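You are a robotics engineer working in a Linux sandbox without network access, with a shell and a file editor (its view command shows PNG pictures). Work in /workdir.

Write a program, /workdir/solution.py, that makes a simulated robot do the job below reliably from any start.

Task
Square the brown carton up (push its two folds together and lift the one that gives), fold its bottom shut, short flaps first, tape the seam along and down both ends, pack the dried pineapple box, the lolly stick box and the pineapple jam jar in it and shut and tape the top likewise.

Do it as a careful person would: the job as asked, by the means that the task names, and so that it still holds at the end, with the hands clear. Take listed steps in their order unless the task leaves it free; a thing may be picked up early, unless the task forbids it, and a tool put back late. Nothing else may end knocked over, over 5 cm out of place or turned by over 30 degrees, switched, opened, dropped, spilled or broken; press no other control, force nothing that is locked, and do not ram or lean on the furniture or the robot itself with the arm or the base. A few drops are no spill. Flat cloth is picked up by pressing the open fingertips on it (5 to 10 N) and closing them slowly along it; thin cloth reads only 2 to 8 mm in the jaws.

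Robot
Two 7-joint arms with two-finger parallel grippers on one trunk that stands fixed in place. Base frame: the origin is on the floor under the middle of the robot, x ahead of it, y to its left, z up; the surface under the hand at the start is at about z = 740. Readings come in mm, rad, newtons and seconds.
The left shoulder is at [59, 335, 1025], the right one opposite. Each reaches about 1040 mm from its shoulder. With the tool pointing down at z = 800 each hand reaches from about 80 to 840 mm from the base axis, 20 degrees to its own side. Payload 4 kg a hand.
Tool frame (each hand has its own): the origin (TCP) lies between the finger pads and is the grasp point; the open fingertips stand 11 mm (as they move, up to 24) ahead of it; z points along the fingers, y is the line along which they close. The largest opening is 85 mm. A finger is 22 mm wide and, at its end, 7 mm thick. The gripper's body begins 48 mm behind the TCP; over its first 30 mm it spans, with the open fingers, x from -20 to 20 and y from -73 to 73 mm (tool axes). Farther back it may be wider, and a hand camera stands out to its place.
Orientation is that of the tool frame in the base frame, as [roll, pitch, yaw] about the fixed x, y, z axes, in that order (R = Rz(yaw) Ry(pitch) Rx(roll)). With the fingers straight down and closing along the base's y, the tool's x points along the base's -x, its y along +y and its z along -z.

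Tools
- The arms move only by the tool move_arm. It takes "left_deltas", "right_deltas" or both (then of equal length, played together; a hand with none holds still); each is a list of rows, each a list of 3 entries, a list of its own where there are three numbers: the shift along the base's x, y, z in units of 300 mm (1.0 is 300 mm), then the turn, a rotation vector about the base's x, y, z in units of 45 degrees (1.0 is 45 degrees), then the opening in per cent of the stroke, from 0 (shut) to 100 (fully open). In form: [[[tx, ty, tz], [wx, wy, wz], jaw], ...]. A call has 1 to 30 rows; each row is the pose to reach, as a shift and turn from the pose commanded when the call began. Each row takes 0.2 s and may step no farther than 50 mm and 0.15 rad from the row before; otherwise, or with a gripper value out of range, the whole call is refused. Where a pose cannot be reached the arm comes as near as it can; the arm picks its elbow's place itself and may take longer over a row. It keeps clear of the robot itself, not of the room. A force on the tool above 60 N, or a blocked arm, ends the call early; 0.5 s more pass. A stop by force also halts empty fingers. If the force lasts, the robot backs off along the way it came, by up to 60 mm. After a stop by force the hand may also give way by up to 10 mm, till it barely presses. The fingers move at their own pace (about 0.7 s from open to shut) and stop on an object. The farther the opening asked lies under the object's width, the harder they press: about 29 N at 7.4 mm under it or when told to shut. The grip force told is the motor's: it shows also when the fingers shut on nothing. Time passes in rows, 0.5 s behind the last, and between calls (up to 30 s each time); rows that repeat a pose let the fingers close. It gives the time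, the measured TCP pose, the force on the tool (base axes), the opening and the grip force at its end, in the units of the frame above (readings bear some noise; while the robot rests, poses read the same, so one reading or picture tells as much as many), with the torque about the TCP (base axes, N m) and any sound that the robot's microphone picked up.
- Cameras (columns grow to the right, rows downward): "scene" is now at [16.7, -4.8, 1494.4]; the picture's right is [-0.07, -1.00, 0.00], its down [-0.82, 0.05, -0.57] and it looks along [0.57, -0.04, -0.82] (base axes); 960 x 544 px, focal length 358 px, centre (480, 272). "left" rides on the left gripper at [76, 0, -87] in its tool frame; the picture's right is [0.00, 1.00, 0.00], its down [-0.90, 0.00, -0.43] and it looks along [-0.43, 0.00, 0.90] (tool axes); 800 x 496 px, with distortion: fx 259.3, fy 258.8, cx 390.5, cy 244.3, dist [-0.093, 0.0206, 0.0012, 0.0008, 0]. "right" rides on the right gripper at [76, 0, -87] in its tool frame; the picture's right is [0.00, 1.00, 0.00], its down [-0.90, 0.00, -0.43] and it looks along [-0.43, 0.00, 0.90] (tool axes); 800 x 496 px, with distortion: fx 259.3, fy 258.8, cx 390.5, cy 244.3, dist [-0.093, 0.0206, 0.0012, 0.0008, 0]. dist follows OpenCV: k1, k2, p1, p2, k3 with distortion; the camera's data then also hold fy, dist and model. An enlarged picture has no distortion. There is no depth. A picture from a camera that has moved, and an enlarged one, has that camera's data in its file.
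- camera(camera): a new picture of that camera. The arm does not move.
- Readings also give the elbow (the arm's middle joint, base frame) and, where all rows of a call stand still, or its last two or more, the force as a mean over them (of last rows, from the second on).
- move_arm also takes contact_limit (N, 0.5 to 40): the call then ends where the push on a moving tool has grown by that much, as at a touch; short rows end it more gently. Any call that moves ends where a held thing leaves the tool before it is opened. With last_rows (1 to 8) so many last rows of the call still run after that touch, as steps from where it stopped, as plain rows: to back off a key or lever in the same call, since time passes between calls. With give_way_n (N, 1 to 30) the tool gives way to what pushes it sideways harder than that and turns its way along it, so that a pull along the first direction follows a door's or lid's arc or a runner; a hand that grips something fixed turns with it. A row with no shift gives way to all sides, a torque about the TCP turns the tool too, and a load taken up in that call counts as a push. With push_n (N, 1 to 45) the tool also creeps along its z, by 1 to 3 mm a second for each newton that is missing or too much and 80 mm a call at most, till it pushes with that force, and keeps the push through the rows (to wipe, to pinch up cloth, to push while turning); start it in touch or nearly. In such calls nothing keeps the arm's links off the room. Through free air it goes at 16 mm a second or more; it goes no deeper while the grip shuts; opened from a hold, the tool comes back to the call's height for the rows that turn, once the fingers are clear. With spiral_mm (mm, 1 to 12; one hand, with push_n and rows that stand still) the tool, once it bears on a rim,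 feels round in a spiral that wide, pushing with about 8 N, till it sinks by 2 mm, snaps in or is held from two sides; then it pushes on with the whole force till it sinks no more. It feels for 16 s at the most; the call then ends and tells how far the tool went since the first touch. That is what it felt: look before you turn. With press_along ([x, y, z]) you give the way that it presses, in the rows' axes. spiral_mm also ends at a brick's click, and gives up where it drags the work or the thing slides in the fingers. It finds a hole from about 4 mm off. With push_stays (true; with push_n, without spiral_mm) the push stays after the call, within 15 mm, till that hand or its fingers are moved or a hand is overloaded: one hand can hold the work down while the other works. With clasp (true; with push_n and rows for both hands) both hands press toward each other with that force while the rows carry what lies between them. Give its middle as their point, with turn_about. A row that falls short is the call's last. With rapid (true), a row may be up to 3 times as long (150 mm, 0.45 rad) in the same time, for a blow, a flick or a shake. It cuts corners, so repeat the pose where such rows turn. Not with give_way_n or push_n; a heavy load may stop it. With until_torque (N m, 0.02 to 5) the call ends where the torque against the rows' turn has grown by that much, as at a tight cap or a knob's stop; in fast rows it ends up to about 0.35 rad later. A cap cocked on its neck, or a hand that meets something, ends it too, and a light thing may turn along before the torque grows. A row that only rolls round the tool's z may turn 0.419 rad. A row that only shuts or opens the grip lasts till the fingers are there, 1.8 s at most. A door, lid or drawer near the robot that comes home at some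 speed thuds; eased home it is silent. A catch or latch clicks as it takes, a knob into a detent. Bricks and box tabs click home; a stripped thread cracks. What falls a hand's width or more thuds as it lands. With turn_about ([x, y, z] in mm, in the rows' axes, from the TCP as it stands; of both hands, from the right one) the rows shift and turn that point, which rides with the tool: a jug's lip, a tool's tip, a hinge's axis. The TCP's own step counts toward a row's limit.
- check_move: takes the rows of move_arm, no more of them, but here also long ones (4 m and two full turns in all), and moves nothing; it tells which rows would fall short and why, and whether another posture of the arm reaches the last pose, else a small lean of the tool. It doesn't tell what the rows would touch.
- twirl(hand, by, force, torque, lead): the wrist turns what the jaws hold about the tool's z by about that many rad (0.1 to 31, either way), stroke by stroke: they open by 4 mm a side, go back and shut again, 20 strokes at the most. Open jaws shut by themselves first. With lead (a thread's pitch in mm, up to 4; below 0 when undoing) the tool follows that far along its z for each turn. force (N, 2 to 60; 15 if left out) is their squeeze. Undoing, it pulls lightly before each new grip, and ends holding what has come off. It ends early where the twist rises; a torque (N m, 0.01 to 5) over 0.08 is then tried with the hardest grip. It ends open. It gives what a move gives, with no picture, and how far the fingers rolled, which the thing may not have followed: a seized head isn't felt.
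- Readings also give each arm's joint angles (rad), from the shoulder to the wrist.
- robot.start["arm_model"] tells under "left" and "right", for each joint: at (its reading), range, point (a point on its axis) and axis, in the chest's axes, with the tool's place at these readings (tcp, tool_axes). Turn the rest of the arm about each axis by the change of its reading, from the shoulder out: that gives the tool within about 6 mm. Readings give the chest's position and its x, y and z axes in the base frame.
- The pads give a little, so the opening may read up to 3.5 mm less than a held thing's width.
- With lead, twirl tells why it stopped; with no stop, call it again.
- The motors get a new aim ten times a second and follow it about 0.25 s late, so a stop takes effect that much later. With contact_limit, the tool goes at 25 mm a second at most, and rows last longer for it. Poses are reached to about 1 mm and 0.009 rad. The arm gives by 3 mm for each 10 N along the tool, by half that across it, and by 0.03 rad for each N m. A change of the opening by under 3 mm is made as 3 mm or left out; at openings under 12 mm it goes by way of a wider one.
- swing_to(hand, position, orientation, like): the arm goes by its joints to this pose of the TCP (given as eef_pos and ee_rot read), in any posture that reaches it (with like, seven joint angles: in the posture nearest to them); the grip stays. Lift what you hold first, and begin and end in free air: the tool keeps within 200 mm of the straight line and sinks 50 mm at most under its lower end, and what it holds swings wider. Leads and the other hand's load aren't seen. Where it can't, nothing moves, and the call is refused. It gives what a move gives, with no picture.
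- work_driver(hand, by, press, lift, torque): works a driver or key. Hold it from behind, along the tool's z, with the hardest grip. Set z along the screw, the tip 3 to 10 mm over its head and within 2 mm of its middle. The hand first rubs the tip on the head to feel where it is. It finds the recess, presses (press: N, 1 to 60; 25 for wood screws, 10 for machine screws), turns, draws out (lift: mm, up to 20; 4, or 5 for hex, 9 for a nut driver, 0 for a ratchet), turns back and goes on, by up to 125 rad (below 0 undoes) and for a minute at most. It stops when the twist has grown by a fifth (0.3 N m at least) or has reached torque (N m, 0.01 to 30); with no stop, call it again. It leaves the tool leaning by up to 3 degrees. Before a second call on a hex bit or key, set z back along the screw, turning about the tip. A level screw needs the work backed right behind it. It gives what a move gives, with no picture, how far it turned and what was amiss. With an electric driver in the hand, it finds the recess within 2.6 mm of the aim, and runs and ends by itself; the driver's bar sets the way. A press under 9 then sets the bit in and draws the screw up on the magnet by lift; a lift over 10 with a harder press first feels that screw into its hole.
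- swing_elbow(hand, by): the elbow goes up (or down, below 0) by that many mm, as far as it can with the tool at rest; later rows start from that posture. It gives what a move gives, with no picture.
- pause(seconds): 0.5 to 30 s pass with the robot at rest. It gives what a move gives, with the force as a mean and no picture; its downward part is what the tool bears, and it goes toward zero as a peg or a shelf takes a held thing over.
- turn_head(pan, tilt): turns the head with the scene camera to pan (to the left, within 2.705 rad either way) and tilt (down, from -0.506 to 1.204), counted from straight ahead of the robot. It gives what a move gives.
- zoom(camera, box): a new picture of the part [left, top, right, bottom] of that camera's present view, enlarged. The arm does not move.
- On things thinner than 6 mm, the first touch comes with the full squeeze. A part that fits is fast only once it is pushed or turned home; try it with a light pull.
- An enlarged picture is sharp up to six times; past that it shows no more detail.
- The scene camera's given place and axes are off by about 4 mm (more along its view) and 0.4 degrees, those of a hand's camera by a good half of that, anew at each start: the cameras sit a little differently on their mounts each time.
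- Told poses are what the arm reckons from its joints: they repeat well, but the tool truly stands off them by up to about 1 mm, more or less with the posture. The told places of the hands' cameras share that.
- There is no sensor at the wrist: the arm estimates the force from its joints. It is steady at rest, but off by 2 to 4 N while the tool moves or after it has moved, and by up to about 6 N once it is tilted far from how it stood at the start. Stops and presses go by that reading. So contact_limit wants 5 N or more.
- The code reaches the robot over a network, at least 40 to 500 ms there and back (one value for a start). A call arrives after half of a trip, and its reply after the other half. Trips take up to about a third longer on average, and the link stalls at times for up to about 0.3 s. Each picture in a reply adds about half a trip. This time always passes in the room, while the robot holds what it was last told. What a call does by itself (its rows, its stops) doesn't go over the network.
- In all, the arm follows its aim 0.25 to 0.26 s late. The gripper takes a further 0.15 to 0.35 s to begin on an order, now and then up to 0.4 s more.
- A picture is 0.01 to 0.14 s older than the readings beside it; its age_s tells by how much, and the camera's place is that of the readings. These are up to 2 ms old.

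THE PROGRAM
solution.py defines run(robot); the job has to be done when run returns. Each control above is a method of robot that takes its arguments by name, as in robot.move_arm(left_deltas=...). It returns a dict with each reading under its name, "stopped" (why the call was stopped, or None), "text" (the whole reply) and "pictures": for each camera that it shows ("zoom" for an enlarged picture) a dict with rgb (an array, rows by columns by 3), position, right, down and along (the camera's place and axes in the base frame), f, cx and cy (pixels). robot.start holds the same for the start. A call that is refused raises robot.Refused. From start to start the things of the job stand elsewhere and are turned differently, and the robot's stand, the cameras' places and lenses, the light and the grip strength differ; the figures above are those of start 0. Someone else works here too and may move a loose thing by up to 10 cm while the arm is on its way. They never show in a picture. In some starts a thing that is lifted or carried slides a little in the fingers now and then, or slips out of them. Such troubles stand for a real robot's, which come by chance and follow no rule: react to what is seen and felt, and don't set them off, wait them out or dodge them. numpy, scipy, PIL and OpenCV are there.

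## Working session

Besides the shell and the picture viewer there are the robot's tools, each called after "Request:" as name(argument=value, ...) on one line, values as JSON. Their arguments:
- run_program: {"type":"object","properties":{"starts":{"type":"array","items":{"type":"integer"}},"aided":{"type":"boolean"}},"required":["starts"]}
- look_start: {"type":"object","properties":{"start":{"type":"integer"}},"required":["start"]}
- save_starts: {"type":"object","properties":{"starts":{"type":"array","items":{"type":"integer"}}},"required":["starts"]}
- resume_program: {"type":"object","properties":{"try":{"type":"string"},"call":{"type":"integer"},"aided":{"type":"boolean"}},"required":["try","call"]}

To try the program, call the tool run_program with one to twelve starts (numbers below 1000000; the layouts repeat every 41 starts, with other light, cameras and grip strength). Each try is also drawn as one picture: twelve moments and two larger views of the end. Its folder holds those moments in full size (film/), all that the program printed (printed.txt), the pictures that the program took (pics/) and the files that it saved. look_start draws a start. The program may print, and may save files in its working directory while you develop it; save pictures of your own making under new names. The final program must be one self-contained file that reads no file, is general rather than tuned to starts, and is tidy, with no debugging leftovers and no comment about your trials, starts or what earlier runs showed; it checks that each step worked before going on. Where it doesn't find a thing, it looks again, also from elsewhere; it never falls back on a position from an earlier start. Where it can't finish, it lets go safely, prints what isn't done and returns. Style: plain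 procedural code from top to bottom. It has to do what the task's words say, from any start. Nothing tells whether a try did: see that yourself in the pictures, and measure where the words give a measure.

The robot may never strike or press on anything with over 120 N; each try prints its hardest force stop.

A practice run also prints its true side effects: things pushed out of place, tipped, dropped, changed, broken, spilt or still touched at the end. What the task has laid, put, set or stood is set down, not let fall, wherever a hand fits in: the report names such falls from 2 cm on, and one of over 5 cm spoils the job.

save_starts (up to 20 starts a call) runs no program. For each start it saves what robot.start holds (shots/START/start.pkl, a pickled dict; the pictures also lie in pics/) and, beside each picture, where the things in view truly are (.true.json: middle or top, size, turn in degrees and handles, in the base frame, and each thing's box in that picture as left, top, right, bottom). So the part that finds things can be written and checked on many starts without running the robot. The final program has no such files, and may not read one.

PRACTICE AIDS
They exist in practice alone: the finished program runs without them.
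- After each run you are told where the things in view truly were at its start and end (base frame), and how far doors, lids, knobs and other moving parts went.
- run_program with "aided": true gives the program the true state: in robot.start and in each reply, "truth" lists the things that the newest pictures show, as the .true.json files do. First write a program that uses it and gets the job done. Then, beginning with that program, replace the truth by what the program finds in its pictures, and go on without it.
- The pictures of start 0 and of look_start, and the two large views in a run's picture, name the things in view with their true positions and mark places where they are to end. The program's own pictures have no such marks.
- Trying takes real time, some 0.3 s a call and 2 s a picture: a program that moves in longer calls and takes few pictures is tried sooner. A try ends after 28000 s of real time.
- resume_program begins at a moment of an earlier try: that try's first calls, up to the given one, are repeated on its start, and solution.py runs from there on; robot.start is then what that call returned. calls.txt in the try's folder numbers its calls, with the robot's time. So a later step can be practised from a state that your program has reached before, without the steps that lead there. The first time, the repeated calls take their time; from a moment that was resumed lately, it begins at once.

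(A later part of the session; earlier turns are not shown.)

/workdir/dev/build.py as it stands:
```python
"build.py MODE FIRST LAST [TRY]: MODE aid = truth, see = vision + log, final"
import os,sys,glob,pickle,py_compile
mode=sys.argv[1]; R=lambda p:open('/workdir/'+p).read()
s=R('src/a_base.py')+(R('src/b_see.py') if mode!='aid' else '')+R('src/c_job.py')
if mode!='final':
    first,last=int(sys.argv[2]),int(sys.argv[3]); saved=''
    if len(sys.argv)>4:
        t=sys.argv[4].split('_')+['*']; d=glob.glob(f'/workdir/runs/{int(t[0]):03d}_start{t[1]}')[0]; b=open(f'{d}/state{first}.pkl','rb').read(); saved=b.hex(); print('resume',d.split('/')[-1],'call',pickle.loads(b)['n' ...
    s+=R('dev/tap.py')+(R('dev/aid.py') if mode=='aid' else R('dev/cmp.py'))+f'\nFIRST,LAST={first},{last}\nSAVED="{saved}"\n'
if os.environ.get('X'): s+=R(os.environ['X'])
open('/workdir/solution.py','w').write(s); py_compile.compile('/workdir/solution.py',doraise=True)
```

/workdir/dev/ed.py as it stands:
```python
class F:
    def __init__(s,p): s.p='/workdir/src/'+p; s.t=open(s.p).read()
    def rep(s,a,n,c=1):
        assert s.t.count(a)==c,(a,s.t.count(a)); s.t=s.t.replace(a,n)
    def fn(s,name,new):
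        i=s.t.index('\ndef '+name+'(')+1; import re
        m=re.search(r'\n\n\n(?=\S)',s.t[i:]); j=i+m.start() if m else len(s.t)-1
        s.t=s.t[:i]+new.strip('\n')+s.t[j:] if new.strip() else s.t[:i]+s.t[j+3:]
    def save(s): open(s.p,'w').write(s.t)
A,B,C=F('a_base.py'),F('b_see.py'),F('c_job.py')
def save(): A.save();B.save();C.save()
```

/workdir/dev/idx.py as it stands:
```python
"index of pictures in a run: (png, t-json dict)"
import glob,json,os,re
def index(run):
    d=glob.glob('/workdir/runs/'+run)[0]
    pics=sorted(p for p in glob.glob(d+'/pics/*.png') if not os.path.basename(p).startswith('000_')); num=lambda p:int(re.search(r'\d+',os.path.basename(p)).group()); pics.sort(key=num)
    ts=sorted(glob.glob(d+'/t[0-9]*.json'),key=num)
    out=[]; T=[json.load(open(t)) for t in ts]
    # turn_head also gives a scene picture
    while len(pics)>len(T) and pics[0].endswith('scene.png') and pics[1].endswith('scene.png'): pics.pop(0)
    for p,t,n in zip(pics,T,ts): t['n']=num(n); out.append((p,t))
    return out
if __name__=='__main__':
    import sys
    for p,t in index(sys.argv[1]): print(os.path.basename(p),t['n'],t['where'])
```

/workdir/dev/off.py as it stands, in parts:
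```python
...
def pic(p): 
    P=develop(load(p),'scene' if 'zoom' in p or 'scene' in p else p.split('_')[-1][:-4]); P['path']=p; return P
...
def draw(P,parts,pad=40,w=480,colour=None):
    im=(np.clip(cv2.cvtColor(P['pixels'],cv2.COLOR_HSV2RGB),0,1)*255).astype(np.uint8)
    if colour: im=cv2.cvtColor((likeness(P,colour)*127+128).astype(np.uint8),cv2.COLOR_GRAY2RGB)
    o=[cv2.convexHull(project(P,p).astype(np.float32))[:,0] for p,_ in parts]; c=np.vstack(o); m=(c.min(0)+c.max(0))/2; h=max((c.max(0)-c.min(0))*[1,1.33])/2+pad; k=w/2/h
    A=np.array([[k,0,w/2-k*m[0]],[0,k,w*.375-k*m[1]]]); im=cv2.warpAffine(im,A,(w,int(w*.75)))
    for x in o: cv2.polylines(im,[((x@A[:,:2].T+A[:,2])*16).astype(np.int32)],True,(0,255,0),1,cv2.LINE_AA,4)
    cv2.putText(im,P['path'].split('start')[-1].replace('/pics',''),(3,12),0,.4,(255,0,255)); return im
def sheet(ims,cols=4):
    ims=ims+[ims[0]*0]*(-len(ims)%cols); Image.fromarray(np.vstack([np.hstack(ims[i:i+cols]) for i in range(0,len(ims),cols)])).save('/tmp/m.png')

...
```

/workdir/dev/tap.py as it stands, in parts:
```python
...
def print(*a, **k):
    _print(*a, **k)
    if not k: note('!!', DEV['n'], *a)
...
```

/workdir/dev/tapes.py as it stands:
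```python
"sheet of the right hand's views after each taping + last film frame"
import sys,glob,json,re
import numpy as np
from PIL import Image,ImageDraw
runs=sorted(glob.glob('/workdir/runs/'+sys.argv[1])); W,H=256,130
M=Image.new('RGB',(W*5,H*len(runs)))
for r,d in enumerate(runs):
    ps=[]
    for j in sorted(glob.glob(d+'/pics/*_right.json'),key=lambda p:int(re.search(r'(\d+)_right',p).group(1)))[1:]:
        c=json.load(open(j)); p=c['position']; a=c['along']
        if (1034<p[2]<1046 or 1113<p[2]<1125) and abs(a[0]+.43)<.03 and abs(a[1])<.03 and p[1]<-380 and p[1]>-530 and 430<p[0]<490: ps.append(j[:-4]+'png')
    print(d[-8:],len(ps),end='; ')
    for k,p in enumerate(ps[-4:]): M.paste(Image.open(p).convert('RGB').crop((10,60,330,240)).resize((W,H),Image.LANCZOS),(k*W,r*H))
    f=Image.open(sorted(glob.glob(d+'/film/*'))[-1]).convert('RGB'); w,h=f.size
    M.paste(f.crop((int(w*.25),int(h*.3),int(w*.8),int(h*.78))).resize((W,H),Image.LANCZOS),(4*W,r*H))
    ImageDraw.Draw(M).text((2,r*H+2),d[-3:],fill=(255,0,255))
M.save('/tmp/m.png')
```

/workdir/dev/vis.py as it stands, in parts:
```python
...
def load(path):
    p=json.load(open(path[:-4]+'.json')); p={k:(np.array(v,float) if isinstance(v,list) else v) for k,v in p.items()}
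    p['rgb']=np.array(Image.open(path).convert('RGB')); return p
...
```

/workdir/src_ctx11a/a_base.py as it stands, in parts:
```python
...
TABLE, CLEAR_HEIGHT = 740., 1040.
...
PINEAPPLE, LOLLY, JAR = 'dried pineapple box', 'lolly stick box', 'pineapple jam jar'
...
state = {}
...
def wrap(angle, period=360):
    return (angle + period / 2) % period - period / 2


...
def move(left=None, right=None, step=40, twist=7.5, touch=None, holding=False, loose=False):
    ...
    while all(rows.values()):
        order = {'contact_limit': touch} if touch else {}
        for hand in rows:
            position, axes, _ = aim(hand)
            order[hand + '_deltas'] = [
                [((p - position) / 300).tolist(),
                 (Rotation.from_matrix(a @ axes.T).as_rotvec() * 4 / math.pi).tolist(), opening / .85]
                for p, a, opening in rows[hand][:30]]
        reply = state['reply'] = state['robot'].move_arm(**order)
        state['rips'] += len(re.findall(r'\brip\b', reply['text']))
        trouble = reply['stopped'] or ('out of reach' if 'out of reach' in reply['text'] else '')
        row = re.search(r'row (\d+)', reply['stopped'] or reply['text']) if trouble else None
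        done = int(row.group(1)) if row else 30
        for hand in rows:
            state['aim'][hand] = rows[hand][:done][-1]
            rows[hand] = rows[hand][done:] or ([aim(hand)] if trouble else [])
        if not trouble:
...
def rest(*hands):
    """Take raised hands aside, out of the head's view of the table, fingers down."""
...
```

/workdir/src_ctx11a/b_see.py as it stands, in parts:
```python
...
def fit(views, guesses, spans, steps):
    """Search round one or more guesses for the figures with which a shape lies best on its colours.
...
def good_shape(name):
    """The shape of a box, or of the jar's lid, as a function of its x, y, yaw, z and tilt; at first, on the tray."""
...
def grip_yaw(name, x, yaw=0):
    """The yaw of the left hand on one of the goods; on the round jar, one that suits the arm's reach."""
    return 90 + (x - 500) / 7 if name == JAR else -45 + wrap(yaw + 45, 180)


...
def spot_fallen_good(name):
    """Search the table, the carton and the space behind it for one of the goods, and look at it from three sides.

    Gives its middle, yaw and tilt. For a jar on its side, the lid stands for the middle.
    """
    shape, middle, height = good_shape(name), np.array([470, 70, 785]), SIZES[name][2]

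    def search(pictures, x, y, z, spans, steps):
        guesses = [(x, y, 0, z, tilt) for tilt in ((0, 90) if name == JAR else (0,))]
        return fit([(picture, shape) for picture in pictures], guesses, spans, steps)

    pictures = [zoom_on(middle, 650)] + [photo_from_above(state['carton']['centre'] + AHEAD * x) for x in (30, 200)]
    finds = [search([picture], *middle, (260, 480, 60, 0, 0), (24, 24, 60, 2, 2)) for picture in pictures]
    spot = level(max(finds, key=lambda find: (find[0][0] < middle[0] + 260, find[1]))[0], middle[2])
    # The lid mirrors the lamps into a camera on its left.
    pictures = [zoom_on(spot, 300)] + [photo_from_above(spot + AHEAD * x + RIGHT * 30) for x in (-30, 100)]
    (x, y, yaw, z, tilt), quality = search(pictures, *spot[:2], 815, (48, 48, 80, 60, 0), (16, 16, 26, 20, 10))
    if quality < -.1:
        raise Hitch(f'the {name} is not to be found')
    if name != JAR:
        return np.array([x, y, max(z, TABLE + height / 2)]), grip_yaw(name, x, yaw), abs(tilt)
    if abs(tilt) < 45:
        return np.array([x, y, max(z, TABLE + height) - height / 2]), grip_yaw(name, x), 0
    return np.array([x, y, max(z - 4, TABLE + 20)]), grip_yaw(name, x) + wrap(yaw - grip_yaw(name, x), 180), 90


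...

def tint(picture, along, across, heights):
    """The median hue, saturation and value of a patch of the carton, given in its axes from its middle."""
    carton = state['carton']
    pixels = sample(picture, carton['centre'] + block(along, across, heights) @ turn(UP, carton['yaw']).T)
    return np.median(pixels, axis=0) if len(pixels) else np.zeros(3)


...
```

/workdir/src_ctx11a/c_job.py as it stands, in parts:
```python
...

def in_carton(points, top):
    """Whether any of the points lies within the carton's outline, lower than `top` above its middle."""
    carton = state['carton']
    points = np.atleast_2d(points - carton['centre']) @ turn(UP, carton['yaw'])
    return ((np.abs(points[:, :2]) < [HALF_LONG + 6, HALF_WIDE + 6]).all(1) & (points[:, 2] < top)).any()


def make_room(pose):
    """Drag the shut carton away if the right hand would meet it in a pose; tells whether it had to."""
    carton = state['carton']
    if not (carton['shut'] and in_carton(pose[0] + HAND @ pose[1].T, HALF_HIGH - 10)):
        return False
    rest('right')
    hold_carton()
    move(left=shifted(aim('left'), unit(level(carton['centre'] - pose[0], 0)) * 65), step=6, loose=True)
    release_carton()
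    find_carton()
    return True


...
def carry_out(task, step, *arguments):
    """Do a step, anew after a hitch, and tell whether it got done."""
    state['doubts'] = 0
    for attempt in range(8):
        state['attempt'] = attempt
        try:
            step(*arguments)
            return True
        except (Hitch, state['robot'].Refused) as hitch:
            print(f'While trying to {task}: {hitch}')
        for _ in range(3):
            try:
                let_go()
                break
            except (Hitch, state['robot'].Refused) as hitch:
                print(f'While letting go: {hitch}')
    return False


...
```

```bash
cd /workdir; tail -n 42 runs/073_start469/calls.txt | tr '\n' ';' | sed 's/move_arm/m/g; s/ s / /g'; echo; ls runs/073_start469/pics | grep png | sort -n | tail -n 20 | tr '\n' ' '
```

```text
421 991.6 camera;422 993.7 m;423 995.8 m;424 996.0 camera;425 998.3 m;426 1002.4 m;427 1012.1 m;428 1013.0 m;429 1014.7 m;430 1016.3 m;431 1017.6 m;432 1020.1 m;433 1021.7 m;434 1022.6 m;435 1026.5 m;436 1029.0 m;437 1029.3 zoom;438 1029.7 zoom;439 1032.2 m;440 1032.4 camera;441 1034.9 m;442 1037.6 m;443 1037.8 camera;444 1040.5 m;445 1042.6 zoom;446 1045.6 m;447 1045.8 camera;448 1048.0 m;449 1050.1 m;450 1050.3 camera;451 1053.2 m;452 1057.9 m;453 1067.4 m;454 1068.3 m;455 1070.0 m;456 1071.4 m;457 1072.9 m;458 1075.4 m;459 1076.8 m;460 1077.7 m;461 1081.4 m;462 1083.1 m;
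435_zoom.png 438_right.png 441_right.png 443_zoom.png 445_left.png 448_left.png 462_zoom.png 463_zoom.png 465_right.png 468_right.png 470_zoom.png 472_left.png 475_left.png 489_zoom.png 490_zoom.png 492_right.png 495_right.png 497_zoom.png 499_left.png 502_left.png 
```

```bash
cd /workdir; cat > /tmp/t.py <<'E'
exec(open('/workdir/dev/off.py').read())
d='/workdir/runs/073_start469/pics/'
ims=[]
state['carton']=dict(angle=90,roll=270,shut=1,flaps=90,upright=[]); state['seen']={'carton':np.array([430,-200,-90.])}
shape=good_shape(JAR)
for ns in (('443_zoom','445_left','448_left'),('497_zoom','499_left','502_left')):
    Ps=[pic(d+n+'.png') for n in ns]
    for tilt in (0,90):
        f,q=fit([(P,shape) for P in Ps],[(455,254,0,815,tilt)],(48,48,80,60,0),(16,16,26,20,10))
        print(ns,f,round(q,2))
    f,q=fit([(P,shape) for P in Ps],[(455,254,0,815,t) for t in(0,90)],(48,48,80,60,0),(16,16,26,20,10))
    ims+=[draw(P,shape(*f),pad=50,w=320) for P in Ps]+[draw(Ps[1],shape(*f),pad=50,w=320,colour='gold')]
sheet(ims,4)
E
python3 /tmp/t.py
```

```text
('443_zoom', '445_left', '448_left') [462.6 262.1   4.  768.4  20.3] 0.33
('443_zoom', '445_left', '448_left') [472.6 264.3  24.6 797.7  93.2] 0.62
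('497_zoom', '499_left', '502_left') [461.6 261.8 -46.8 762.4   5.9] 0.28
('497_zoom', '499_left', '502_left') [473.2 263.4  25.6 796.8  93. ] 0.62
```

View /tmp/m.png

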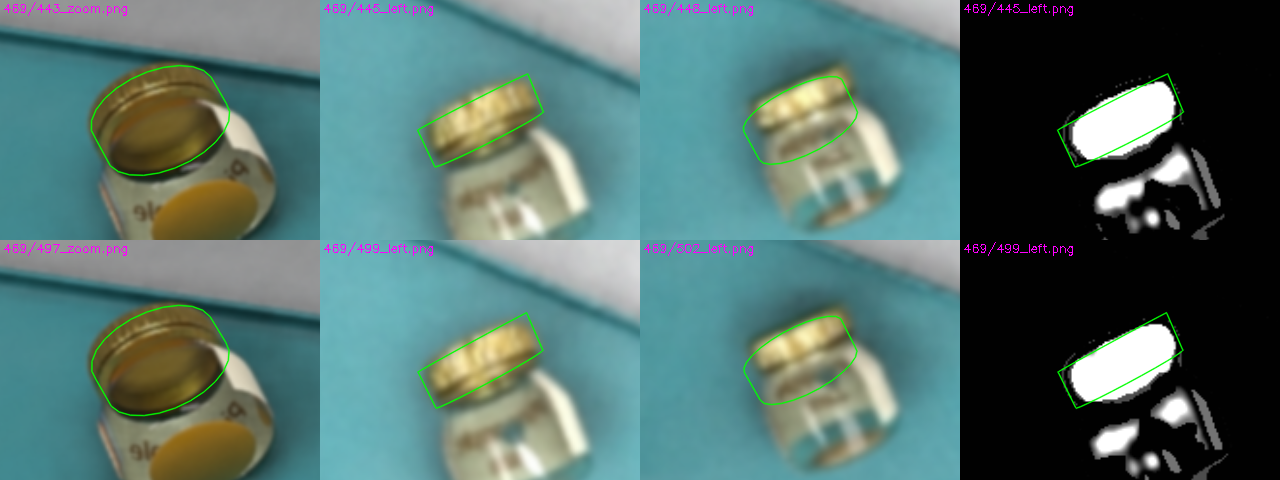

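```bash
cd /workdir; python3 dev/build.py see 0 12; cat dev/lg.sh; cat dev/drop.sh
```

```text
#!/bin/bash
# lg.sh TRY[_START] FROM TO [q]
t=${1%%_*}; s=${1#*_}; [ "$s" = "$1" ] && s='*'
f=$(ls -d /workdir/runs/$(printf %03d $((10#$t)))_start$s | head -1)/log.txt
awk -v a=$2 -v b=$3 '($1+0>=a && $1+0<=b){p=1} ($1+0>b){p=0} p' $f | { if [ "$4" = q ]; then cat; else sed -E 's/ q\[[^]]*\]//g'; fi; } | sed -E 's/\[ +/[/g; s/  +/ /g; s/\. / /g' | cut -c1-${W:-230}
#!/bin/bash
# drop.sh SEED NDROP FIRST LAST [TRY]
cd /workdir; (echo; echo "SEED,NDROP=$1,$2"; cat ${XF:-dev/x.py}) > /tmp/xx.py; cp /tmp/xx.py dev/xx.py; X=dev/xx.py python3 dev/build.py see $3 $4 $5
```

Request:
run_program(starts=[469], aided=true)

```text
start 469: the program ran to its end; ended at 725 s after 288 calls; force stops 0; side effects: none; picture: runs/074_start469/film.png
truly, at the start (base frame, mm): brown carton middle [427.0, -37.0, 742.0], turned -80.0 degrees; dried pineapple box middle [418.0, 262.0, 764.0], turned 159.0 degrees; brown carton inside top [386.0, -44.0, 823.0], turned -80.0 degrees; lolly stick box middle [447.0, 342.0, 759.0], turned 159.0 degrees; pineapple jam jar middle [390.0, 187.0, 774.0], turned 159.0 degrees; teal goods tray middle [419.0, 267.0, 745.0], turned 159.0 degrees; brown carton left wall middle [422.0, -7.0, 748.0], turned to 2.0 degrees (shut 90.0, open 0.0); brown carton back wall middle [455.0, -194.0, 751.0], turned to 178.0 degrees (shut 90.0, open 0.0); brown carton left top flap middle [506.0, 8.0, 748.0], turned to 0.0 degrees (shut 90.0, open 0.0); brown carton front top flap middle [515.0, -21.0, 742.0], turned to 0.0 degrees (shut 90.0, open 0.0); brown carton back top flap middle [542.0, -179.0, 751.0], turned to 0.0 degrees (shut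 90.0, open 0.0); brown carton left bottom flap middle [339.0, -22.0, 748.0], turned to 0.0 degrees (shut 90.0, open 0.0); brown carton front bottom flap middle [340.0, -52.0, 742.0], turned to 0.0 degrees (shut 90.0, open 0.0); brown carton back bottom flap middle [367.0, -209.0, 751.0], turned to 0.0 degrees (shut 90.0, open 0.0); carton leaflet middle [765.0, -138.0, 873.0], turned -90.0 degrees
truly, at the end (base frame, mm): brown carton middle [347.0, -202.0, 790.0], turned 90.0 degrees; dried pineapple box middle [431.0, -172.0, 767.0], turned 90.0 degrees; lolly stick box middle [431.0, -172.0, 802.0], turned 90.0 degrees; pineapple jam jar middle [430.0, -281.0, 777.0], turned 176.0 degrees; brown carton left top flap middle [428.0, -312.0, 875.0], turned to 0.0 degrees (shut 90.0, open 0.0); brown carton left wall middle [428.0, -312.0, 790.0], turned to 88.6 degrees (shut 90.0, open 0.0); brown carton back top flap middle [510.0, -199.0, 879.0], turned to 0.4 degrees (shut 90.0, open 0.0); brown carton front top flap middle [347.0, -202.0, 879.0], turned to 0.4 degrees (shut 90.0, open 0.0); red tape gun middle [436.0, -598.0, 769.0], turned 0.0 degrees; brown carton left bottom flap middle [427.0, -272.0, 746.0], turned to 89.9 degrees (shut 90.0, open 0.0); teal goods tray middle [419.0, 267.0, 745.0], turned 160.0 degrees; brown carton back wall middle [511.0, -199.0, 790.0], turned to 91.4 degrees (shut 90.0, open 0.0); brown carton right top flap middle [429.0, -89.0, 875.0], turned to -0.0 degrees (shut 90.0, open 0.0); brown carton back bottom flap middle [470.0, -199.0, 742.0], turned to 90.2 degrees (shut 90.0, open 0.0); brown carton front bottom flap middle [388.0, -202.0, 742.0], turned to 90.2 degrees (shut 90.0, open 0.0)
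truly, parts that move: brown carton left wall turns from 90 (shut) to 0 (open) degrees: 2 at the start, 2 to 130 on the way, 88.6 at the end; brown carton back wall turns from 90 (shut) to 0 (open) degrees: 178 at the start, 50 to 178 on the way, 91.4 at the end; brown carton left top flap turns from 90 (shut) to 0 (open) degrees: 0 at the start, 0 to 0 on the way, 0 at the end; brown carton front top flap turns from 90 (shut) to 0 (open) degrees: 0 at the start, -1.7 to 1.7 on the way, 0.4 at the end; brown carton back top flap turns from 90 (shut) to 0 (open) degrees: 0 at the start, -0.9 to 3 on the way, 0.4 at the end; brown carton left bottom flap turns from 90 (shut) to 0 (open) degrees: 0 at the start, 0 to 94.7 on the way, 89.9 at the end; brown carton front bottom flap turns from 90 (shut) to 0 (open) degrees: 0 at the start, -0.1 to 90.4 on the way, 90.2 at the end; brown carton back bottom flap turns from 90 (shut) to 0 (open) degrees: 0 at the start, -0.2 to 90.3 on the way, 90.2 at the end
== end 288 724.4 C[ 429.  -200.5  790. ] y90 t90 p89 bb90 fb90 lb90 rb90
```

```bash
cd /workdir; cat > /tmp/t.py <<'E'
exec(open('/workdir/dev/off.py').read())
import pickle
S=pickle.load(open('/workdir/runs/074_start469/state12.pkl','rb')); S=S.get('state',S); print(S.keys()); state['mounts']=S['mounts']
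d='/workdir/runs/073_start469/pics/'
state['carton']=dict(angle=90,roll=270,shut=1,flaps=90,upright=[]); state['seen']={'carton':np.array([430,-200,-90.])}
shape=good_shape(JAR)
import glob
allp=sorted(glob.glob(d+'*.png'),key=lambda p:int(p.split('/')[-1].split('_')[0]))
for k,p in enumerate(allp):
  if p.endswith('zoom.png') and k+2<len(allp) and allp[k+1].endswith('left.png') and allp[k+2].endswith('left.png') and int(p.split('/')[-1].split('_')[0])>300:
    Ps=[pic(q) for q in allp[k:k+3]]
    f,q=fit([(P,shape) for P in Ps],[(470,260,0,815,t) for t in(0,90)],(48,48,80,60,0),(16,16,26,20,10))
    g,r=fit([(P,shape) for P in Ps[1:]],(*f[:3],768,90),(24,24,0,0,0),(12,12,10,.5,2))
    print(p[-12:],f,round(q,2),'| fixed',g,round(r,2))
E
python3 /tmp/t.py
```

```text
dict_keys(['reply', 'arm_model', 'rips', 'mounts', 'seen', 'held', 'homes', 'gun taken', 'carton', 'aim', 'doubts', 'attempt', 'view', 'station', 'gun home', 'park', 'T', 'n'])
333_zoom.png [475.4 260.1  25.6 786.2  95.9] 0.64 | fixed [474.3 260.5  26.3 769.   83.7] 0.64
361_zoom.png [474.8 259.   24.8 786.9  94.7] 0.66 | fixed [474.9 258.4  26.1 769.4  82.4] 0.69
388_zoom.png [474.3 260.4  25.1 785.5  95.8] 0.65 | fixed [473.7 260.3  25.2 769.2  82.1] 0.73
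415_zoom.png [474.  261.7  24.  787.   95. ] 0.65 | fixed [473.7 260.9  24.5 769.1  82.4] 0.69
443_zoom.png [472.4 263.1  24.2 786.6  85.7] 0.69 | fixed [472.4 262.5  24.4 769.9  82.4] 0.67
470_zoom.png [473.1 261.1  25.1 786.8  86.3] 0.7 | fixed [472.9 260.3  24.3 769.9  82. ] 0.64
497_zoom.png [472.9 262.3  25.2 786.2  94.1] 0.67 | fixed [472.9 261.2  23.8 768.6  83.3] 0.7
```

```bash
cd /workdir; cat > /tmp/e.py <<'E'
exec(open('/workdir/dev/ed.py').read())
B.rep('''    if abs(tilt) < 45:
        return np.array([x, y, max(z, TABLE + height) - height / 2]), grip_yaw(name, x), 0
    return np.array([x, y, max(z - 4, TABLE + 20)]), grip_yaw(name, x) + wrap(yaw - grip_yaw(name, x), 180), 90
''','''    # Outside the carton the jar can only rest on the tray or the table, which is surer than its seen height.
    inside = in_carton(np.array([x, y, z]), np.inf)
    if abs(tilt) < 45:
        return np.array([x, y, max(inside * z - height / 2, TABLE + 32)]), grip_yaw(name, x), 0
    yaw = grip_yaw(name, x) + wrap(yaw - grip_yaw(name, x), 180)
    return np.array([x, y, max(inside * z - 10, TABLE + 24)]), yaw, 90
''')
i=C.t.index('def in_carton('); j=C.t.index('def make_room(')
fn=C.t[i:j]; C.t=C.t[:i]+C.t[j:]
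B.rep('def tint(',fn+'def tint(')
C.rep("for attempt in range(8):","for attempt in range(12):")
save()
E
python3 /tmp/e.py; python3 dev/build.py final; python3 dev/lint.py | head -2; cat dev/x.py; cat dev/dropg.sh; ls dev/x*.py; sed -n 1,200p dev/tap.py | grep -n -A22 "^def run"
```

```text
lines 1555 long []
unused top ['run']

# ---- deliberate drops of the gun, to practise the recovery
import random
_move = move
DROP = dict(left=0, at=None, rng=random.Random(SEED))
def move(left=None, right=None, step=40, **k):
    k['step'] = step; names = [f.name for f in traceback.extract_stack()]
    if DROP['left'] and right is not None and 'right' in state['held'] and 'tape_half' in names and 'clear_gun_away' not in names and k.get('holding') and not k.get('touch') and left is None and step > 10:
        rows = spread({'right': right if isinstance(right, list) else [right]}, step, k.get('twist', 7.5))['right']
        if DROP['at'] is None: DROP['at'] = DROP['rng'].randint(10, 135)
        if DROP['at'] <= len(rows):
            _move(right=rows[:max(DROP['at'], 1)], **k); DROP['at'] = None; DROP['left'] -= 1
            _move(right=opened(aim('right'), 45)); wait(1); _move(right=opened(aim('right'), 0)); note(DEV['n'], 'DROP', names[-2], aim('right')[0], reading('right', 'opening'))
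            raise Hitch('dropped on purpose')
        DROP['at'] -= len(rows)
    return _move(left, right, **k)
_carry = carry_out
def carry_out(task, step, *a):
    if step is not tape_half: return _carry(task, step, *a)
    state['doubts'] = 0
    for i in range(NDROP):
        DROP['left'] = 1
        try: step(); note('NO DROP'); DROP['at'] = None
        except Hitch as h: note('!!', DEV['n'], h)
        DROP['left'] = 0
        try: let_go()
        except Hitch as h: note('!!', DEV['n'], 'let_go', h); let_go()
        if not _carry('recover', lambda: (find_carton(), clear_gun_away())): return False
        note(DEV['n'], 'RECOVERED', status())
    return True
#!/bin/bash
# dropg.sh PLAN FIRST LAST [TRY]
cd /workdir; (echo; echo "PLAN=$1"; cat dev/xg.py) > dev/xx.py; X=dev/xx.py python3 dev/build.py see $2 $3 $4
dev/x.py
dev/x1.py
dev/xg.py
dev/xmiss.py
dev/xmoved.py
dev/xx.py
55:def run(robot):
56-    dev_begin(robot)
57-    for k, step in list(enumerate(STEPS))[FIRST:LAST + 1]:
58-        dev_save(k); note(f"== {k} {step[0]} call {DEV['n']} t{state['reply']['clock']:.0f}", status())
59-        if not carry_out(*step): say('GAVE UP', k, DEV['n'], status()); state['robot'].camera(camera='scene'); return
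60-    dev_save(k + 1); say('== end', DEV['n'], state['reply']['clock'], status())
```

```bash
cd /workdir; cat > /tmp/e.py <<'E'
exec(open('/workdir/dev/ed.py').read())
B.rep('''    # Outside the carton the jar can only rest on the tray or the table, which is surer than its seen height.
    inside = in_carton(np.array([x, y, z]), np.inf)
''','''    # Through its glass the lid looks higher than it is; outside the carton the jar is taken as low as it can rest.
    if not in_carton(np.array([x, y, z]), np.inf):
        z = TABLE
''')
B.rep("inside * z","z",2)
save()
E
python3 /tmp/e.py; python3 dev/build.py final; python3 dev/lint.py | head -2; cat dev/xg.py
```

```text
lines 1556 long []
unused top ['run']

# ---- deliberate drops of the goods, to practise the recovery
import random
_move = move
DROP = dict(plan=[], rows=0)
def goods_status(): return ' '.join(f"{n[:3]}{np.array(DEV['T'][n]['centre']).astype(int)}y{DEV['T'][n]['yaw']:.0f}t{DEV['T'][n]['tilt']}" for n in SIZES if n in DEV['T'])
def move(left=None, right=None, step=40, **k):
    k['step'] = step
    if DROP['plan'] and left is not None and 'left' in state['held'] and k.get('holding'):
        phase, share = DROP['plan'][0]; DROP['rows'] += 1
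        if DROP['rows'] == phase:
            rows = spread({'left': left if isinstance(left, list) else [left]}, step, k.get('twist', 7.5))['left']; n = max(1, int(len(rows) * share)); o = aim('left')[2]
            _move(left=rows[:n] + [opened(p, o + 14) for p in (rows[n:] + rows[-1:] * 3)[:3]], **{**k, 'holding': False, 'touch': None, 'step': step * 1.01}); wait(1); _move(left=opened(aim('left'), o))
            DROP['plan'].pop(0); DROP['rows'] = 0; state['doubts'] = 0; at = aim('left')[0]; state['robot'].camera(camera='left'); note(DEV['n'], 'DROP', phase, share, at, goods_status())
            raise Hitch('dropped on purpose')
    return _move(left, right, **k)
_carry = carry_out
def carry_out(task, step, *a):
    if step is pack: DROP.update(plan=list(random.Random(int(state['robot'].start['left_eef_pos'][0]*10)).choice(PLAN[a[0][:3]])), rows=0)
    r = _carry(task, step, *a); DROP['plan'] = []
    if step is pack: note('PACKED' if r else 'FAILED', a[0], goods_status())
    return r or step is pack

def spot_fallen_good(name, _f=spot_fallen_good):
    r = _f(name); note(DEV['n'], 'SPOT', r[0], round(r[1]), round(r[2]), 'true', *[x for x in goods_status().replace('[ ', '[').split(name[:3])[1:]][:1]); return r
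```

```bash
cd /workdir; dev/dropg.sh "{'dri':[[]],'lol':[[]],'pin':[[(1,.6),(1,.95),(1,.7),(2,.2),(1,.8),(2,.35)]]}" 0 12
```

```text
(no output)
```

Request:
run_program(starts=[469,338,413,474], aided=true)

```text
start 469: the program ran to its end; ended at 1009 s after 423 calls; force stops 0; side effects: order jam is still touched; picture: runs/075_start469/film.png
truly, at the start (base frame, mm): brown carton middle [427.0, -37.0, 742.0], turned -80.0 degrees; dried pineapple box middle [418.0, 262.0, 764.0], turned 159.0 degrees; brown carton inside top [386.0, -44.0, 823.0], turned -80.0 degrees; lolly stick box middle [447.0, 342.0, 759.0], turned 159.0 degrees; pineapple jam jar middle [390.0, 187.0, 774.0], turned 159.0 degrees; teal goods tray middle [419.0, 267.0, 745.0], turned 159.0 degrees; brown carton left wall middle [422.0, -7.0, 748.0], turned to 2.0 degrees (shut 90.0, open 0.0); brown carton back wall middle [455.0, -194.0, 751.0], turned to 178.0 degrees (shut 90.0, open 0.0); brown carton left top flap middle [506.0, 8.0, 748.0], turned to 0.0 degrees (shut 90.0, open 0.0); brown carton front top flap middle [515.0, -21.0, 742.0], turned to 0.0 degrees (shut 90.0, open 0.0); brown carton back top flap middle [542.0, -179.0, 751.0], turned to 0.0 degrees (shut 90.0, open 0.0); brown carton left bottom flap middle [339.0, -22.0, 748.0], turned to 0.0 degrees (shut 90.0, open 0.0); brown carton front bottom flap middle [340.0, -52.0, 742.0], turned to 0.0 degrees (shut 90.0, open 0.0); brown carton back bottom flap middle [367.0, -209.0, 751.0], turned to 0.0 degrees (shut 90.0, open 0.0); carton leaflet middle [765.0, -138.0, 873.0], turned -90.0 degrees
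truly, at the end (base frame, mm): brown carton middle [347.0, -202.0, 790.0], turned 90.0 degrees; dried pineapple box middle [432.0, -168.0, 767.0], turned 90.0 degrees; lolly stick box middle [432.0, -170.0, 802.0], turned 90.0 degrees; pineapple jam jar middle [433.0, 444.0, 1081.0], turned 40.0 degrees; brown carton left top flap middle [429.0, -311.0, 875.0], turned to 0.0 degrees (shut 90.0, open 0.0); brown carton left wall middle [429.0, -311.0, 790.0], turned to 88.2 degrees (shut 90.0, open 0.0); brown carton back top flap middle [511.0, -197.0, 879.0], turned to -0.1 degrees (shut 90.0, open 0.0); brown carton front top flap middle [348.0, -202.0, 879.0], turned to 0.9 degrees (shut 90.0, open 0.0); red tape gun middle [436.0, -600.0, 769.0], turned 0.0 degrees; brown carton left bottom flap middle [428.0, -271.0, 746.0], turned to 89.9 degrees (shut 90.0, open 0.0); teal goods tray middle [415.0, 268.0, 745.0], turned 158.0 degrees; brown carton back wall middle [511.0, -197.0, 790.0], turned to 91.8 degrees (shut 90.0, open 0.0); brown carton right top flap middle [429.0, -88.0, 875.0], turned to -0.0 degrees (shut 90.0, open 0.0); brown carton front bottom flap middle [388.0, -202.0, 742.0], turned to 90.2 degrees (shut 90.0, open 0.0); brown carton back bottom flap middle [470.0, -197.0, 742.0], turned to 90.2 degrees (shut 90.0, open 0.0)
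truly, parts that move: brown carton left wall turns from 90 (shut) to 0 (open) degrees: 2 at the start, 2 to 130.3 on the way, 88.2 at the end; brown carton back wall turns from 90 (shut) to 0 (open) degrees: 178 at the start, 49.7 to 178 on the way, 91.8 at the end; brown carton left top flap turns from 90 (shut) to 0 (open) degrees: 0 at the start, 0 to 0 on the way, 0 at the end; brown carton front top flap turns from 90 (shut) to 0 (open) degrees: 0 at the start, -1 to 2 on the way, 0.9 at the end; brown carton back top flap turns from 90 (shut) to 0 (open) degrees: 0 at the start, -1.2 to 2.8 on the way, -0.1 at the end; brown carton left bottom flap turns from 90 (shut) to 0 (open) degrees: 0 at the start, 0 to 94.2 on the way, 89.9 at the end; brown carton front bottom flap turns from 90 (shut) to 0 (open) degrees: 0 at the start, 0 to 90.4 on the way, 90.2 at the end; brown carton back bottom flap turns from 90 (shut) to 0 (open) degrees: 0 at the start, 0 to 90.3 on the way, 90.2 at the end
While trying to pack the pineapple jam jar: dropped on purpose
While trying to pack the pineapple jam jar: dropped on purpose
While trying to pack the pineapple jam jar: out of reach
While trying to pack the pineapple jam jar: out of reach
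While trying to pack the pineapple jam jar: dropped on purpose
While trying to pack the pineapple jam jar: the fingers met something on their way down to the pineapple jam jar
The pineapple jam jar stays as it has slipped into the carton.
== end 423 1008.8 C[ 429.  -199.5  790. ] y90 t90 p88 bb90 fb90 lb90 rb90

start 338: the program ran to its end; ended at 703 s after 297 calls; force stops 0; side effects: order jam was dropped, not set down; picture: runs/075_start338/film.png
truly, at the start (base frame, mm): brown carton middle [450.0, -170.0, 742.0], turned -69.0 degrees; dried pineapple box middle [418.0, 131.0, 764.0], turned -46.0 degrees; brown carton inside top [410.0, -185.0, 823.0], turned -69.0 degrees; lolly stick box middle [357.0, 72.0, 759.0], turned -46.0 degrees; pineapple jam jar middle [475.0, 187.0, 774.0], turned -46.0 degrees; teal goods tray middle [414.0, 128.0, 745.0], turned -46.0 degrees; brown carton back bottom flap middle [424.0, -351.0, 751.0], turned to 0.0 degrees (shut 90.0, open 0.0); brown carton back wall middle [507.0, -319.0, 751.0], turned to 178.0 degrees (shut 90.0, open 0.0); brown carton back top flap middle [590.0, -288.0, 751.0], turned to -0.1 degrees (shut 90.0, open 0.0); brown carton front bottom flap middle [367.0, -202.0, 742.0], turned to -0.0 degrees (shut 90.0, open 0.0); brown carton left bottom flap middle [360.0, -173.0, 748.0], turned to 0.0 degrees (shut 90.0, open 0.0); brown carton left wall middle [439.0, -142.0, 748.0], turned to 2.0 degrees (shut 90.0, open 0.0); brown carton front top flap middle [533.0, -138.0, 742.0], turned to -0.0 degrees (shut 90.0, open 0.0); brown carton left top flap middle [518.0, -112.0, 748.0], turned to 0.0 degrees (shut 90.0, open 0.0); carton leaflet middle [759.0, -313.0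, 873.0], turned -89.0 degrees; red tape gun middle [406.0, -589.0, 769.0], turned 10.0 degrees
truly, at the end (base frame, mm): brown carton middle [348.0, -218.0, 790.0], turned 90.0 degrees; dried pineapple box middle [432.0, -175.0, 767.0], turned -89.0 degrees; brown carton inside top [430.0, -218.0, 748.0], turned 90.0 degrees; lolly stick box middle [434.0, -179.0, 802.0], turned -90.0 degrees; pineapple jam jar middle [886.0, 160.0, 766.0], turned -104.0 degrees; brown carton left top flap middle [430.0, -326.0, 875.0], turned to 0.0 degrees (shut 90.0, open 0.0); brown carton back top flap middle [512.0, -212.0, 879.0], turned to 0.3 degrees (shut 90.0, open 0.0); brown carton front top flap middle [349.0, -218.0, 879.0], turned to 1.0 degrees (shut 90.0, open 0.0); brown carton left wall middle [430.0, -326.0, 790.0], turned to 87.9 degrees (shut 90.0, open 0.0); red tape gun middle [437.0, -614.0, 769.0], turned 0.0 degrees; brown carton left bottom flap middle [429.0, -286.0, 746.0], turned to 89.9 degrees (shut 90.0, open 0.0); brown carton back wall middle [512.0, -212.0, 790.0], turned to 92.1 degrees (shut 90.0, open 0.0); brown carton right top flap middle [430.0, -103.0, 875.0], turned to -0.0 degrees (shut 90.0, open 0.0); brown carton front bottom flap middle [389.0, -218.0, 742.0], turned to 90.2 degrees (shut 90.0, open 0.0); brown carton back bottom flap middle [471.0, -212.0, 742.0], turned to 90.2 degrees (shut 90.0, open 0.0); carton leaflet middle [759.0, -313.0, 873.0], turned -89.0 degrees
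truly, parts that move: brown carton back bottom flap turns from 90 (shut) to 0 (open) degrees: 0 at the start, -0.7 to 90.3 on the way, 90.2 at the end; brown carton back wall turns from 90 (shut) to 0 (open) degrees: 178 at the start, 50.3 to 178 on the way, 92.1 at the end; brown carton back top flap turns from 90 (shut) to 0 (open) degrees: -0.1 at the start, -1.3 to 2.1 on the way, 0.3 at the end; brown carton front bottom flap turns from 90 (shut) to 0 (open) degrees: -0 at the start, -0.6 to 90.4 on the way, 90.2 at the end; brown carton left bottom flap turns from 90 (shut) to 0 (open) degrees: 0 at the start, 0 to 94.1 on the way, 89.9 at the end; brown carton left wall turns from 90 (shut) to 0 (open) degrees: 2 at the start, 2 to 129.7 on the way, 87.9 at the end; brown carton front top flap turns from 90 (shut) to 0 (open) degrees: -0 at the start, -2 to 1.8 on the way, 1 at the end; brown carton left top flap turns from 90 (shut) to 0 (open) degrees: 0 at the start, 0 to 0 on the way, 0 at the end
While trying to pack the pineapple jam jar: dropped on purpose
The pineapple jam jar stays as it has slipped into the carton.
== end 297 702.6 C[ 430. -215.  790.] y90 t90 p88 bb90 fb90 lb90 rb90

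start 413: the program ran to its end; ended at 981 s after 406 calls; force stops 0; side effects: order jam on the floor; order jam was dropped, not set down; picture: runs/075_start413/film.png
truly, at the start (base frame, mm): brown carton middle [450.0, -184.0, 742.0], turned -100.0 degrees; dried pineapple box middle [583.0, 154.0, 764.0], turned 82.0 degrees; brown carton inside top [408.0, -177.0, 823.0], turned -100.0 degrees; lolly stick box middle [667.0, 143.0, 759.0], turned 82.0 degrees; pineapple jam jar middle [504.0, 164.0, 774.0], turned 82.0 degrees; teal goods tray middle [588.0, 153.0, 745.0], turned 82.0 degrees; brown carton back wall middle [423.0, -341.0, 751.0], turned to 178.0 degrees (shut 90.0, open 0.0); brown carton back top flap middle [510.0, -356.0, 751.0], turned to 0.0 degrees (shut 90.0, open 0.0); brown carton back bottom flap middle [335.0, -326.0, 751.0], turned to 0.0 degrees (shut 90.0, open 0.0); brown carton left wall middle [455.0, -154.0, 748.0], turned to 2.0 degrees (shut 90.0, open 0.0); brown carton front top flap middle [537.0, -199.0, 742.0], turned to 0.0 degrees (shut 90.0, open 0.0); brown carton left top flap middle [538.0, -168.0, 748.0], turned to 0.0 degrees (shut 90.0, open 0.0); brown carton front bottom flap middle [362.0, -169.0, 742.0], turned to 0.0 degrees (shut 90.0, open 0.0); brown carton left bottom flap middle [371.0, -140.0, 748.0], turned to 0.0 degrees (shut 90.0, open 0.0); red tape gun middle [477.0, -572.0, 769.0], turned -1.0 degrees; carton leaflet middle [815.0, -261.0, 873.0], turned -94.0 degrees
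truly, at the end (base frame, mm): brown carton middle [339.0, -200.0, 790.0], turned 89.0 degrees; dried pineapple box middle [424.0, -161.0, 767.0], turned 89.0 degrees; brown carton inside top [420.0, -202.0, 748.0], turned 89.0 degrees; lolly stick box middle [425.0, -161.0, 802.0], turned 89.0 degrees; brown carton left top flap middle [418.0, -311.0, 875.0], turned to 0.0 degrees (shut 90.0, open 0.0); brown carton back top flap middle [502.0, -198.0, 879.0], turned to 0.1 degrees (shut 90.0, open 0.0); brown carton left wall middle [418.0, -311.0, 790.0], turned to 87.8 degrees (shut 90.0, open 0.0); brown carton front top flap middle [339.0, -200.0, 879.0], turned to 0.7 degrees (shut 90.0, open 0.0); red tape gun middle [438.0, -598.0, 769.0], turned 0.0 degrees; brown carton left bottom flap middle [417.0, -270.0, 746.0], turned to 89.9 degrees (shut 90.0, open 0.0); brown carton back wall middle [502.0, -198.0, 790.0], turned to 92.2 degrees (shut 90.0, open 0.0); brown carton right top flap middle [423.0, -87.0, 875.0], turned to -0.0 degrees (shut 90.0, open 0.0); brown carton back bottom flap middle [462.0, -197.0, 742.0], turned to 90.2 degrees (shut 90.0, open 0.0); brown carton front bottom flap middle [379.0, -201.0, 742.0], turned to 90.2 degrees (shut 90.0, open 0.0)
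truly, parts that move: brown carton back wall turns from 90 (shut) to 0 (open) degrees: 178 at the start, 49.4 to 178 on the way, 92.2 at the end; brown carton back top flap turns from 90 (shut) to 0 (open) degrees: 0 at the start, -0.7 to 2.9 on the way, 0.1 at the end; brown carton back bottom flap turns from 90 (shut) to 0 (open) degrees: 0 at the start, 0 to 90.3 on the way, 90.2 at the end; brown carton left wall turns from 90 (shut) to 0 (open) degrees: 2 at the start, 2 to 130.6 on the way, 87.8 at the end; brown carton front top flap turns from 90 (shut) to 0 (open) degrees: 0 at the start, -1.8 to 1.6 on the way, 0.7 at the end; brown carton left top flap turns from 90 (shut) to 0 (open) degrees: 0 at the start, 0 to 0 on the way, 0 at the end; brown carton front bottom flap turns from 90 (shut) to 0 (open) degrees: 0 at the start, 0 to 90.4 on the way, 90.2 at the end; brown carton left bottom flap turns from 90 (shut) to 0 (open) degrees: 0 at the start, 0 to 94.4 on the way, 89.9 at the end
While trying to pack the pineapple jam jar: dropped on purpose
While trying to pack the pineapple jam jar: dropped on purpose
While trying to pack the pineapple jam jar: dropped on purpose
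While trying to pack the pineapple jam jar: dropped on purpose
While trying to pack the pineapple jam jar: dropped on purpose
The pineapple jam jar stays as it has slipped into the carton.
== end 406 981.0 C[ 420.5 -199.   790. ] y89 t90 p88 bb90 fb90 lb90 rb90

start 474: the program ran to its end; ended at 1411 s after 607 calls; force stops 0; side effects: order jam was dropped, not set down; picture: runs/075_start474/film.png
truly, at the start (base frame, mm): brown carton middle [542.0, -2.0, 742.0], turned -104.0 degrees; dried pineapple box middle [626.0, 255.0, 764.0], turned -94.0 degrees; brown carton inside top [502.0, 8.0, 823.0], turned -104.0 degrees; lolly stick box middle [541.0, 262.0, 759.0], turned -94.0 degrees; pineapple jam jar middle [706.0, 249.0, 774.0], turned -94.0 degrees; brown carton back wall middle [503.0, -157.0, 751.0], turned to 178.0 degrees (shut 90.0, open 0.0); brown carton back top flap middle [589.0, -179.0, 751.0], turned to 0.0 degrees (shut 90.0, open 0.0); brown carton back bottom flap middle [417.0, -135.0, 751.0], turned to 0.0 degrees (shut 90.0, open 0.0); brown carton left wall middle [550.0, 27.0, 748.0], turned to 2.0 degrees (shut 90.0, open 0.0); brown carton front top flap middle [628.0, -24.0, 742.0], turned to 0.0 degrees (shut 90.0, open 0.0); brown carton left top flap middle [632.0, 6.0, 748.0], turned to 0.0 degrees (shut 90.0, open 0.0); brown carton front bottom flap middle [456.0, 20.0, 742.0], turned to 0.0 degrees (shut 90.0, open 0.0); brown carton left bottom flap middle [468.0, 48.0, 748.0], turned to 0.0 degrees (shut 90.0, open 0.0); red tape gun middle [545.0, -377.0, 769.0], turned -13.0 degrees; carton leaflet middle [861.0, -89.0, 873.0], turned -90.0 degrees; teal goods tray middle [621.0,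 256.0, 745.0], turned -94.0 degrees
truly, at the end (base frame, mm): brown carton middle [348.0, -201.0, 790.0], turned 90.0 degrees; dried pineapple box middle [432.0, -161.0, 767.0], turned -90.0 degrees; brown carton inside top [430.0, -201.0, 748.0], turned 90.0 degrees; lolly stick box middle [432.0, -162.0, 802.0], turned -90.0 degrees; pineapple jam jar middle [698.0, -148.0, 766.0], turned 110.0 degrees; brown carton left top flap middle [430.0, -312.0, 875.0], turned to 0.0 degrees (shut 90.0, open 0.0); brown carton left wall middle [430.0, -312.0, 790.0], turned to 89.0 degrees (shut 90.0, open 0.0); brown carton back top flap middle [512.0, -199.0, 879.0], turned to -0.0 degrees (shut 90.0, open 0.0); brown carton front top flap middle [349.0, -201.0, 879.0], turned to 1.1 degrees (shut 90.0, open 0.0); red tape gun middle [441.0, -599.0, 769.0], turned 0.0 degrees; brown carton left bottom flap middle [429.0, -271.0, 746.0], turned to 89.9 degrees (shut 90.0, open 0.0); brown carton back wall middle [512.0, -199.0, 790.0], turned to 91.0 degrees (shut 90.0, open 0.0); brown carton right top flap middle [430.0, -88.0, 875.0], turned to 0.0 degrees (shut 90.0, open 0.0); brown carton back bottom flap middle [471.0, -199.0, 742.0], turned to 90.2 degrees (shut 90.0, open 0.0); brown carton front bottom flap middle [389.0, -201.0, 742.0], turned to 90.2 degrees (shut 90.0, open 0.0); teal goods tray middle [622.0, 255.0, 745.0], turned -94.0 degrees
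truly, parts that move: brown carton back wall turns from 90 (shut) to 0 (open) degrees: 178 at the start, 49.2 to 178 on the way, 91 at the end; brown carton back top flap turns from 90 (shut) to 0 (open) degrees: 0 at the start, -1.7 to 3.1 on the way, -0 at the end; brown carton back bottom flap turns from 90 (shut) to 0 (open) degrees: 0 at the start, 0 to 90.3 on the way, 90.2 at the end; brown carton left wall turns from 90 (shut) to 0 (open) degrees: 2 at the start, 2 to 130.8 on the way, 89 at the end; brown carton front top flap turns from 90 (shut) to 0 (open) degrees: 0 at the start, -1.1 to 2.3 on the way, 1.1 at the end; brown carton left top flap turns from 90 (shut) to 0 (open) degrees: 0 at the start, 0 to 0 on the way, 0 at the end; brown carton front bottom flap turns from 90 (shut) to 0 (open) degrees: 0 at the start, 0 to 90.5 on the way, 90.2 at the end; brown carton left bottom flap turns from 90 (shut) to 0 (open) degrees: 0 at the start, 0 to 94.2 on the way, 89.9 at the end
While trying to tape the bottom to one end: stopped in row 17 (right hand): the held thing left the tool
While trying to pack the pineapple jam jar: dropped on purpose
While trying to pack the pineapple jam jar: dropped on purpose
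While trying to pack the pineapple jam jar: dropped on purpose
While trying to pack the pineapple jam jar: dropped on purpose
While trying to pack the pineapple jam jar: the pineapple jam jar is not to be found
While trying to pack the pineapple jam jar: dropped on purpose
While trying to pack the pineapple jam jar: out of reach
While trying to pack the pineapple jam jar: out of reach
While trying to pack the pineapple jam jar: out of reach
While trying to pack the pineapple jam jar: out of reach
While trying to pack the pineapple jam jar: out of reach
While trying to pack the pineapple jam jar: out of reach
== end 607 1410.9 C[ 430. -200.  790.] y90 t90 p89 bb90 fb90 lb90 rb90
```

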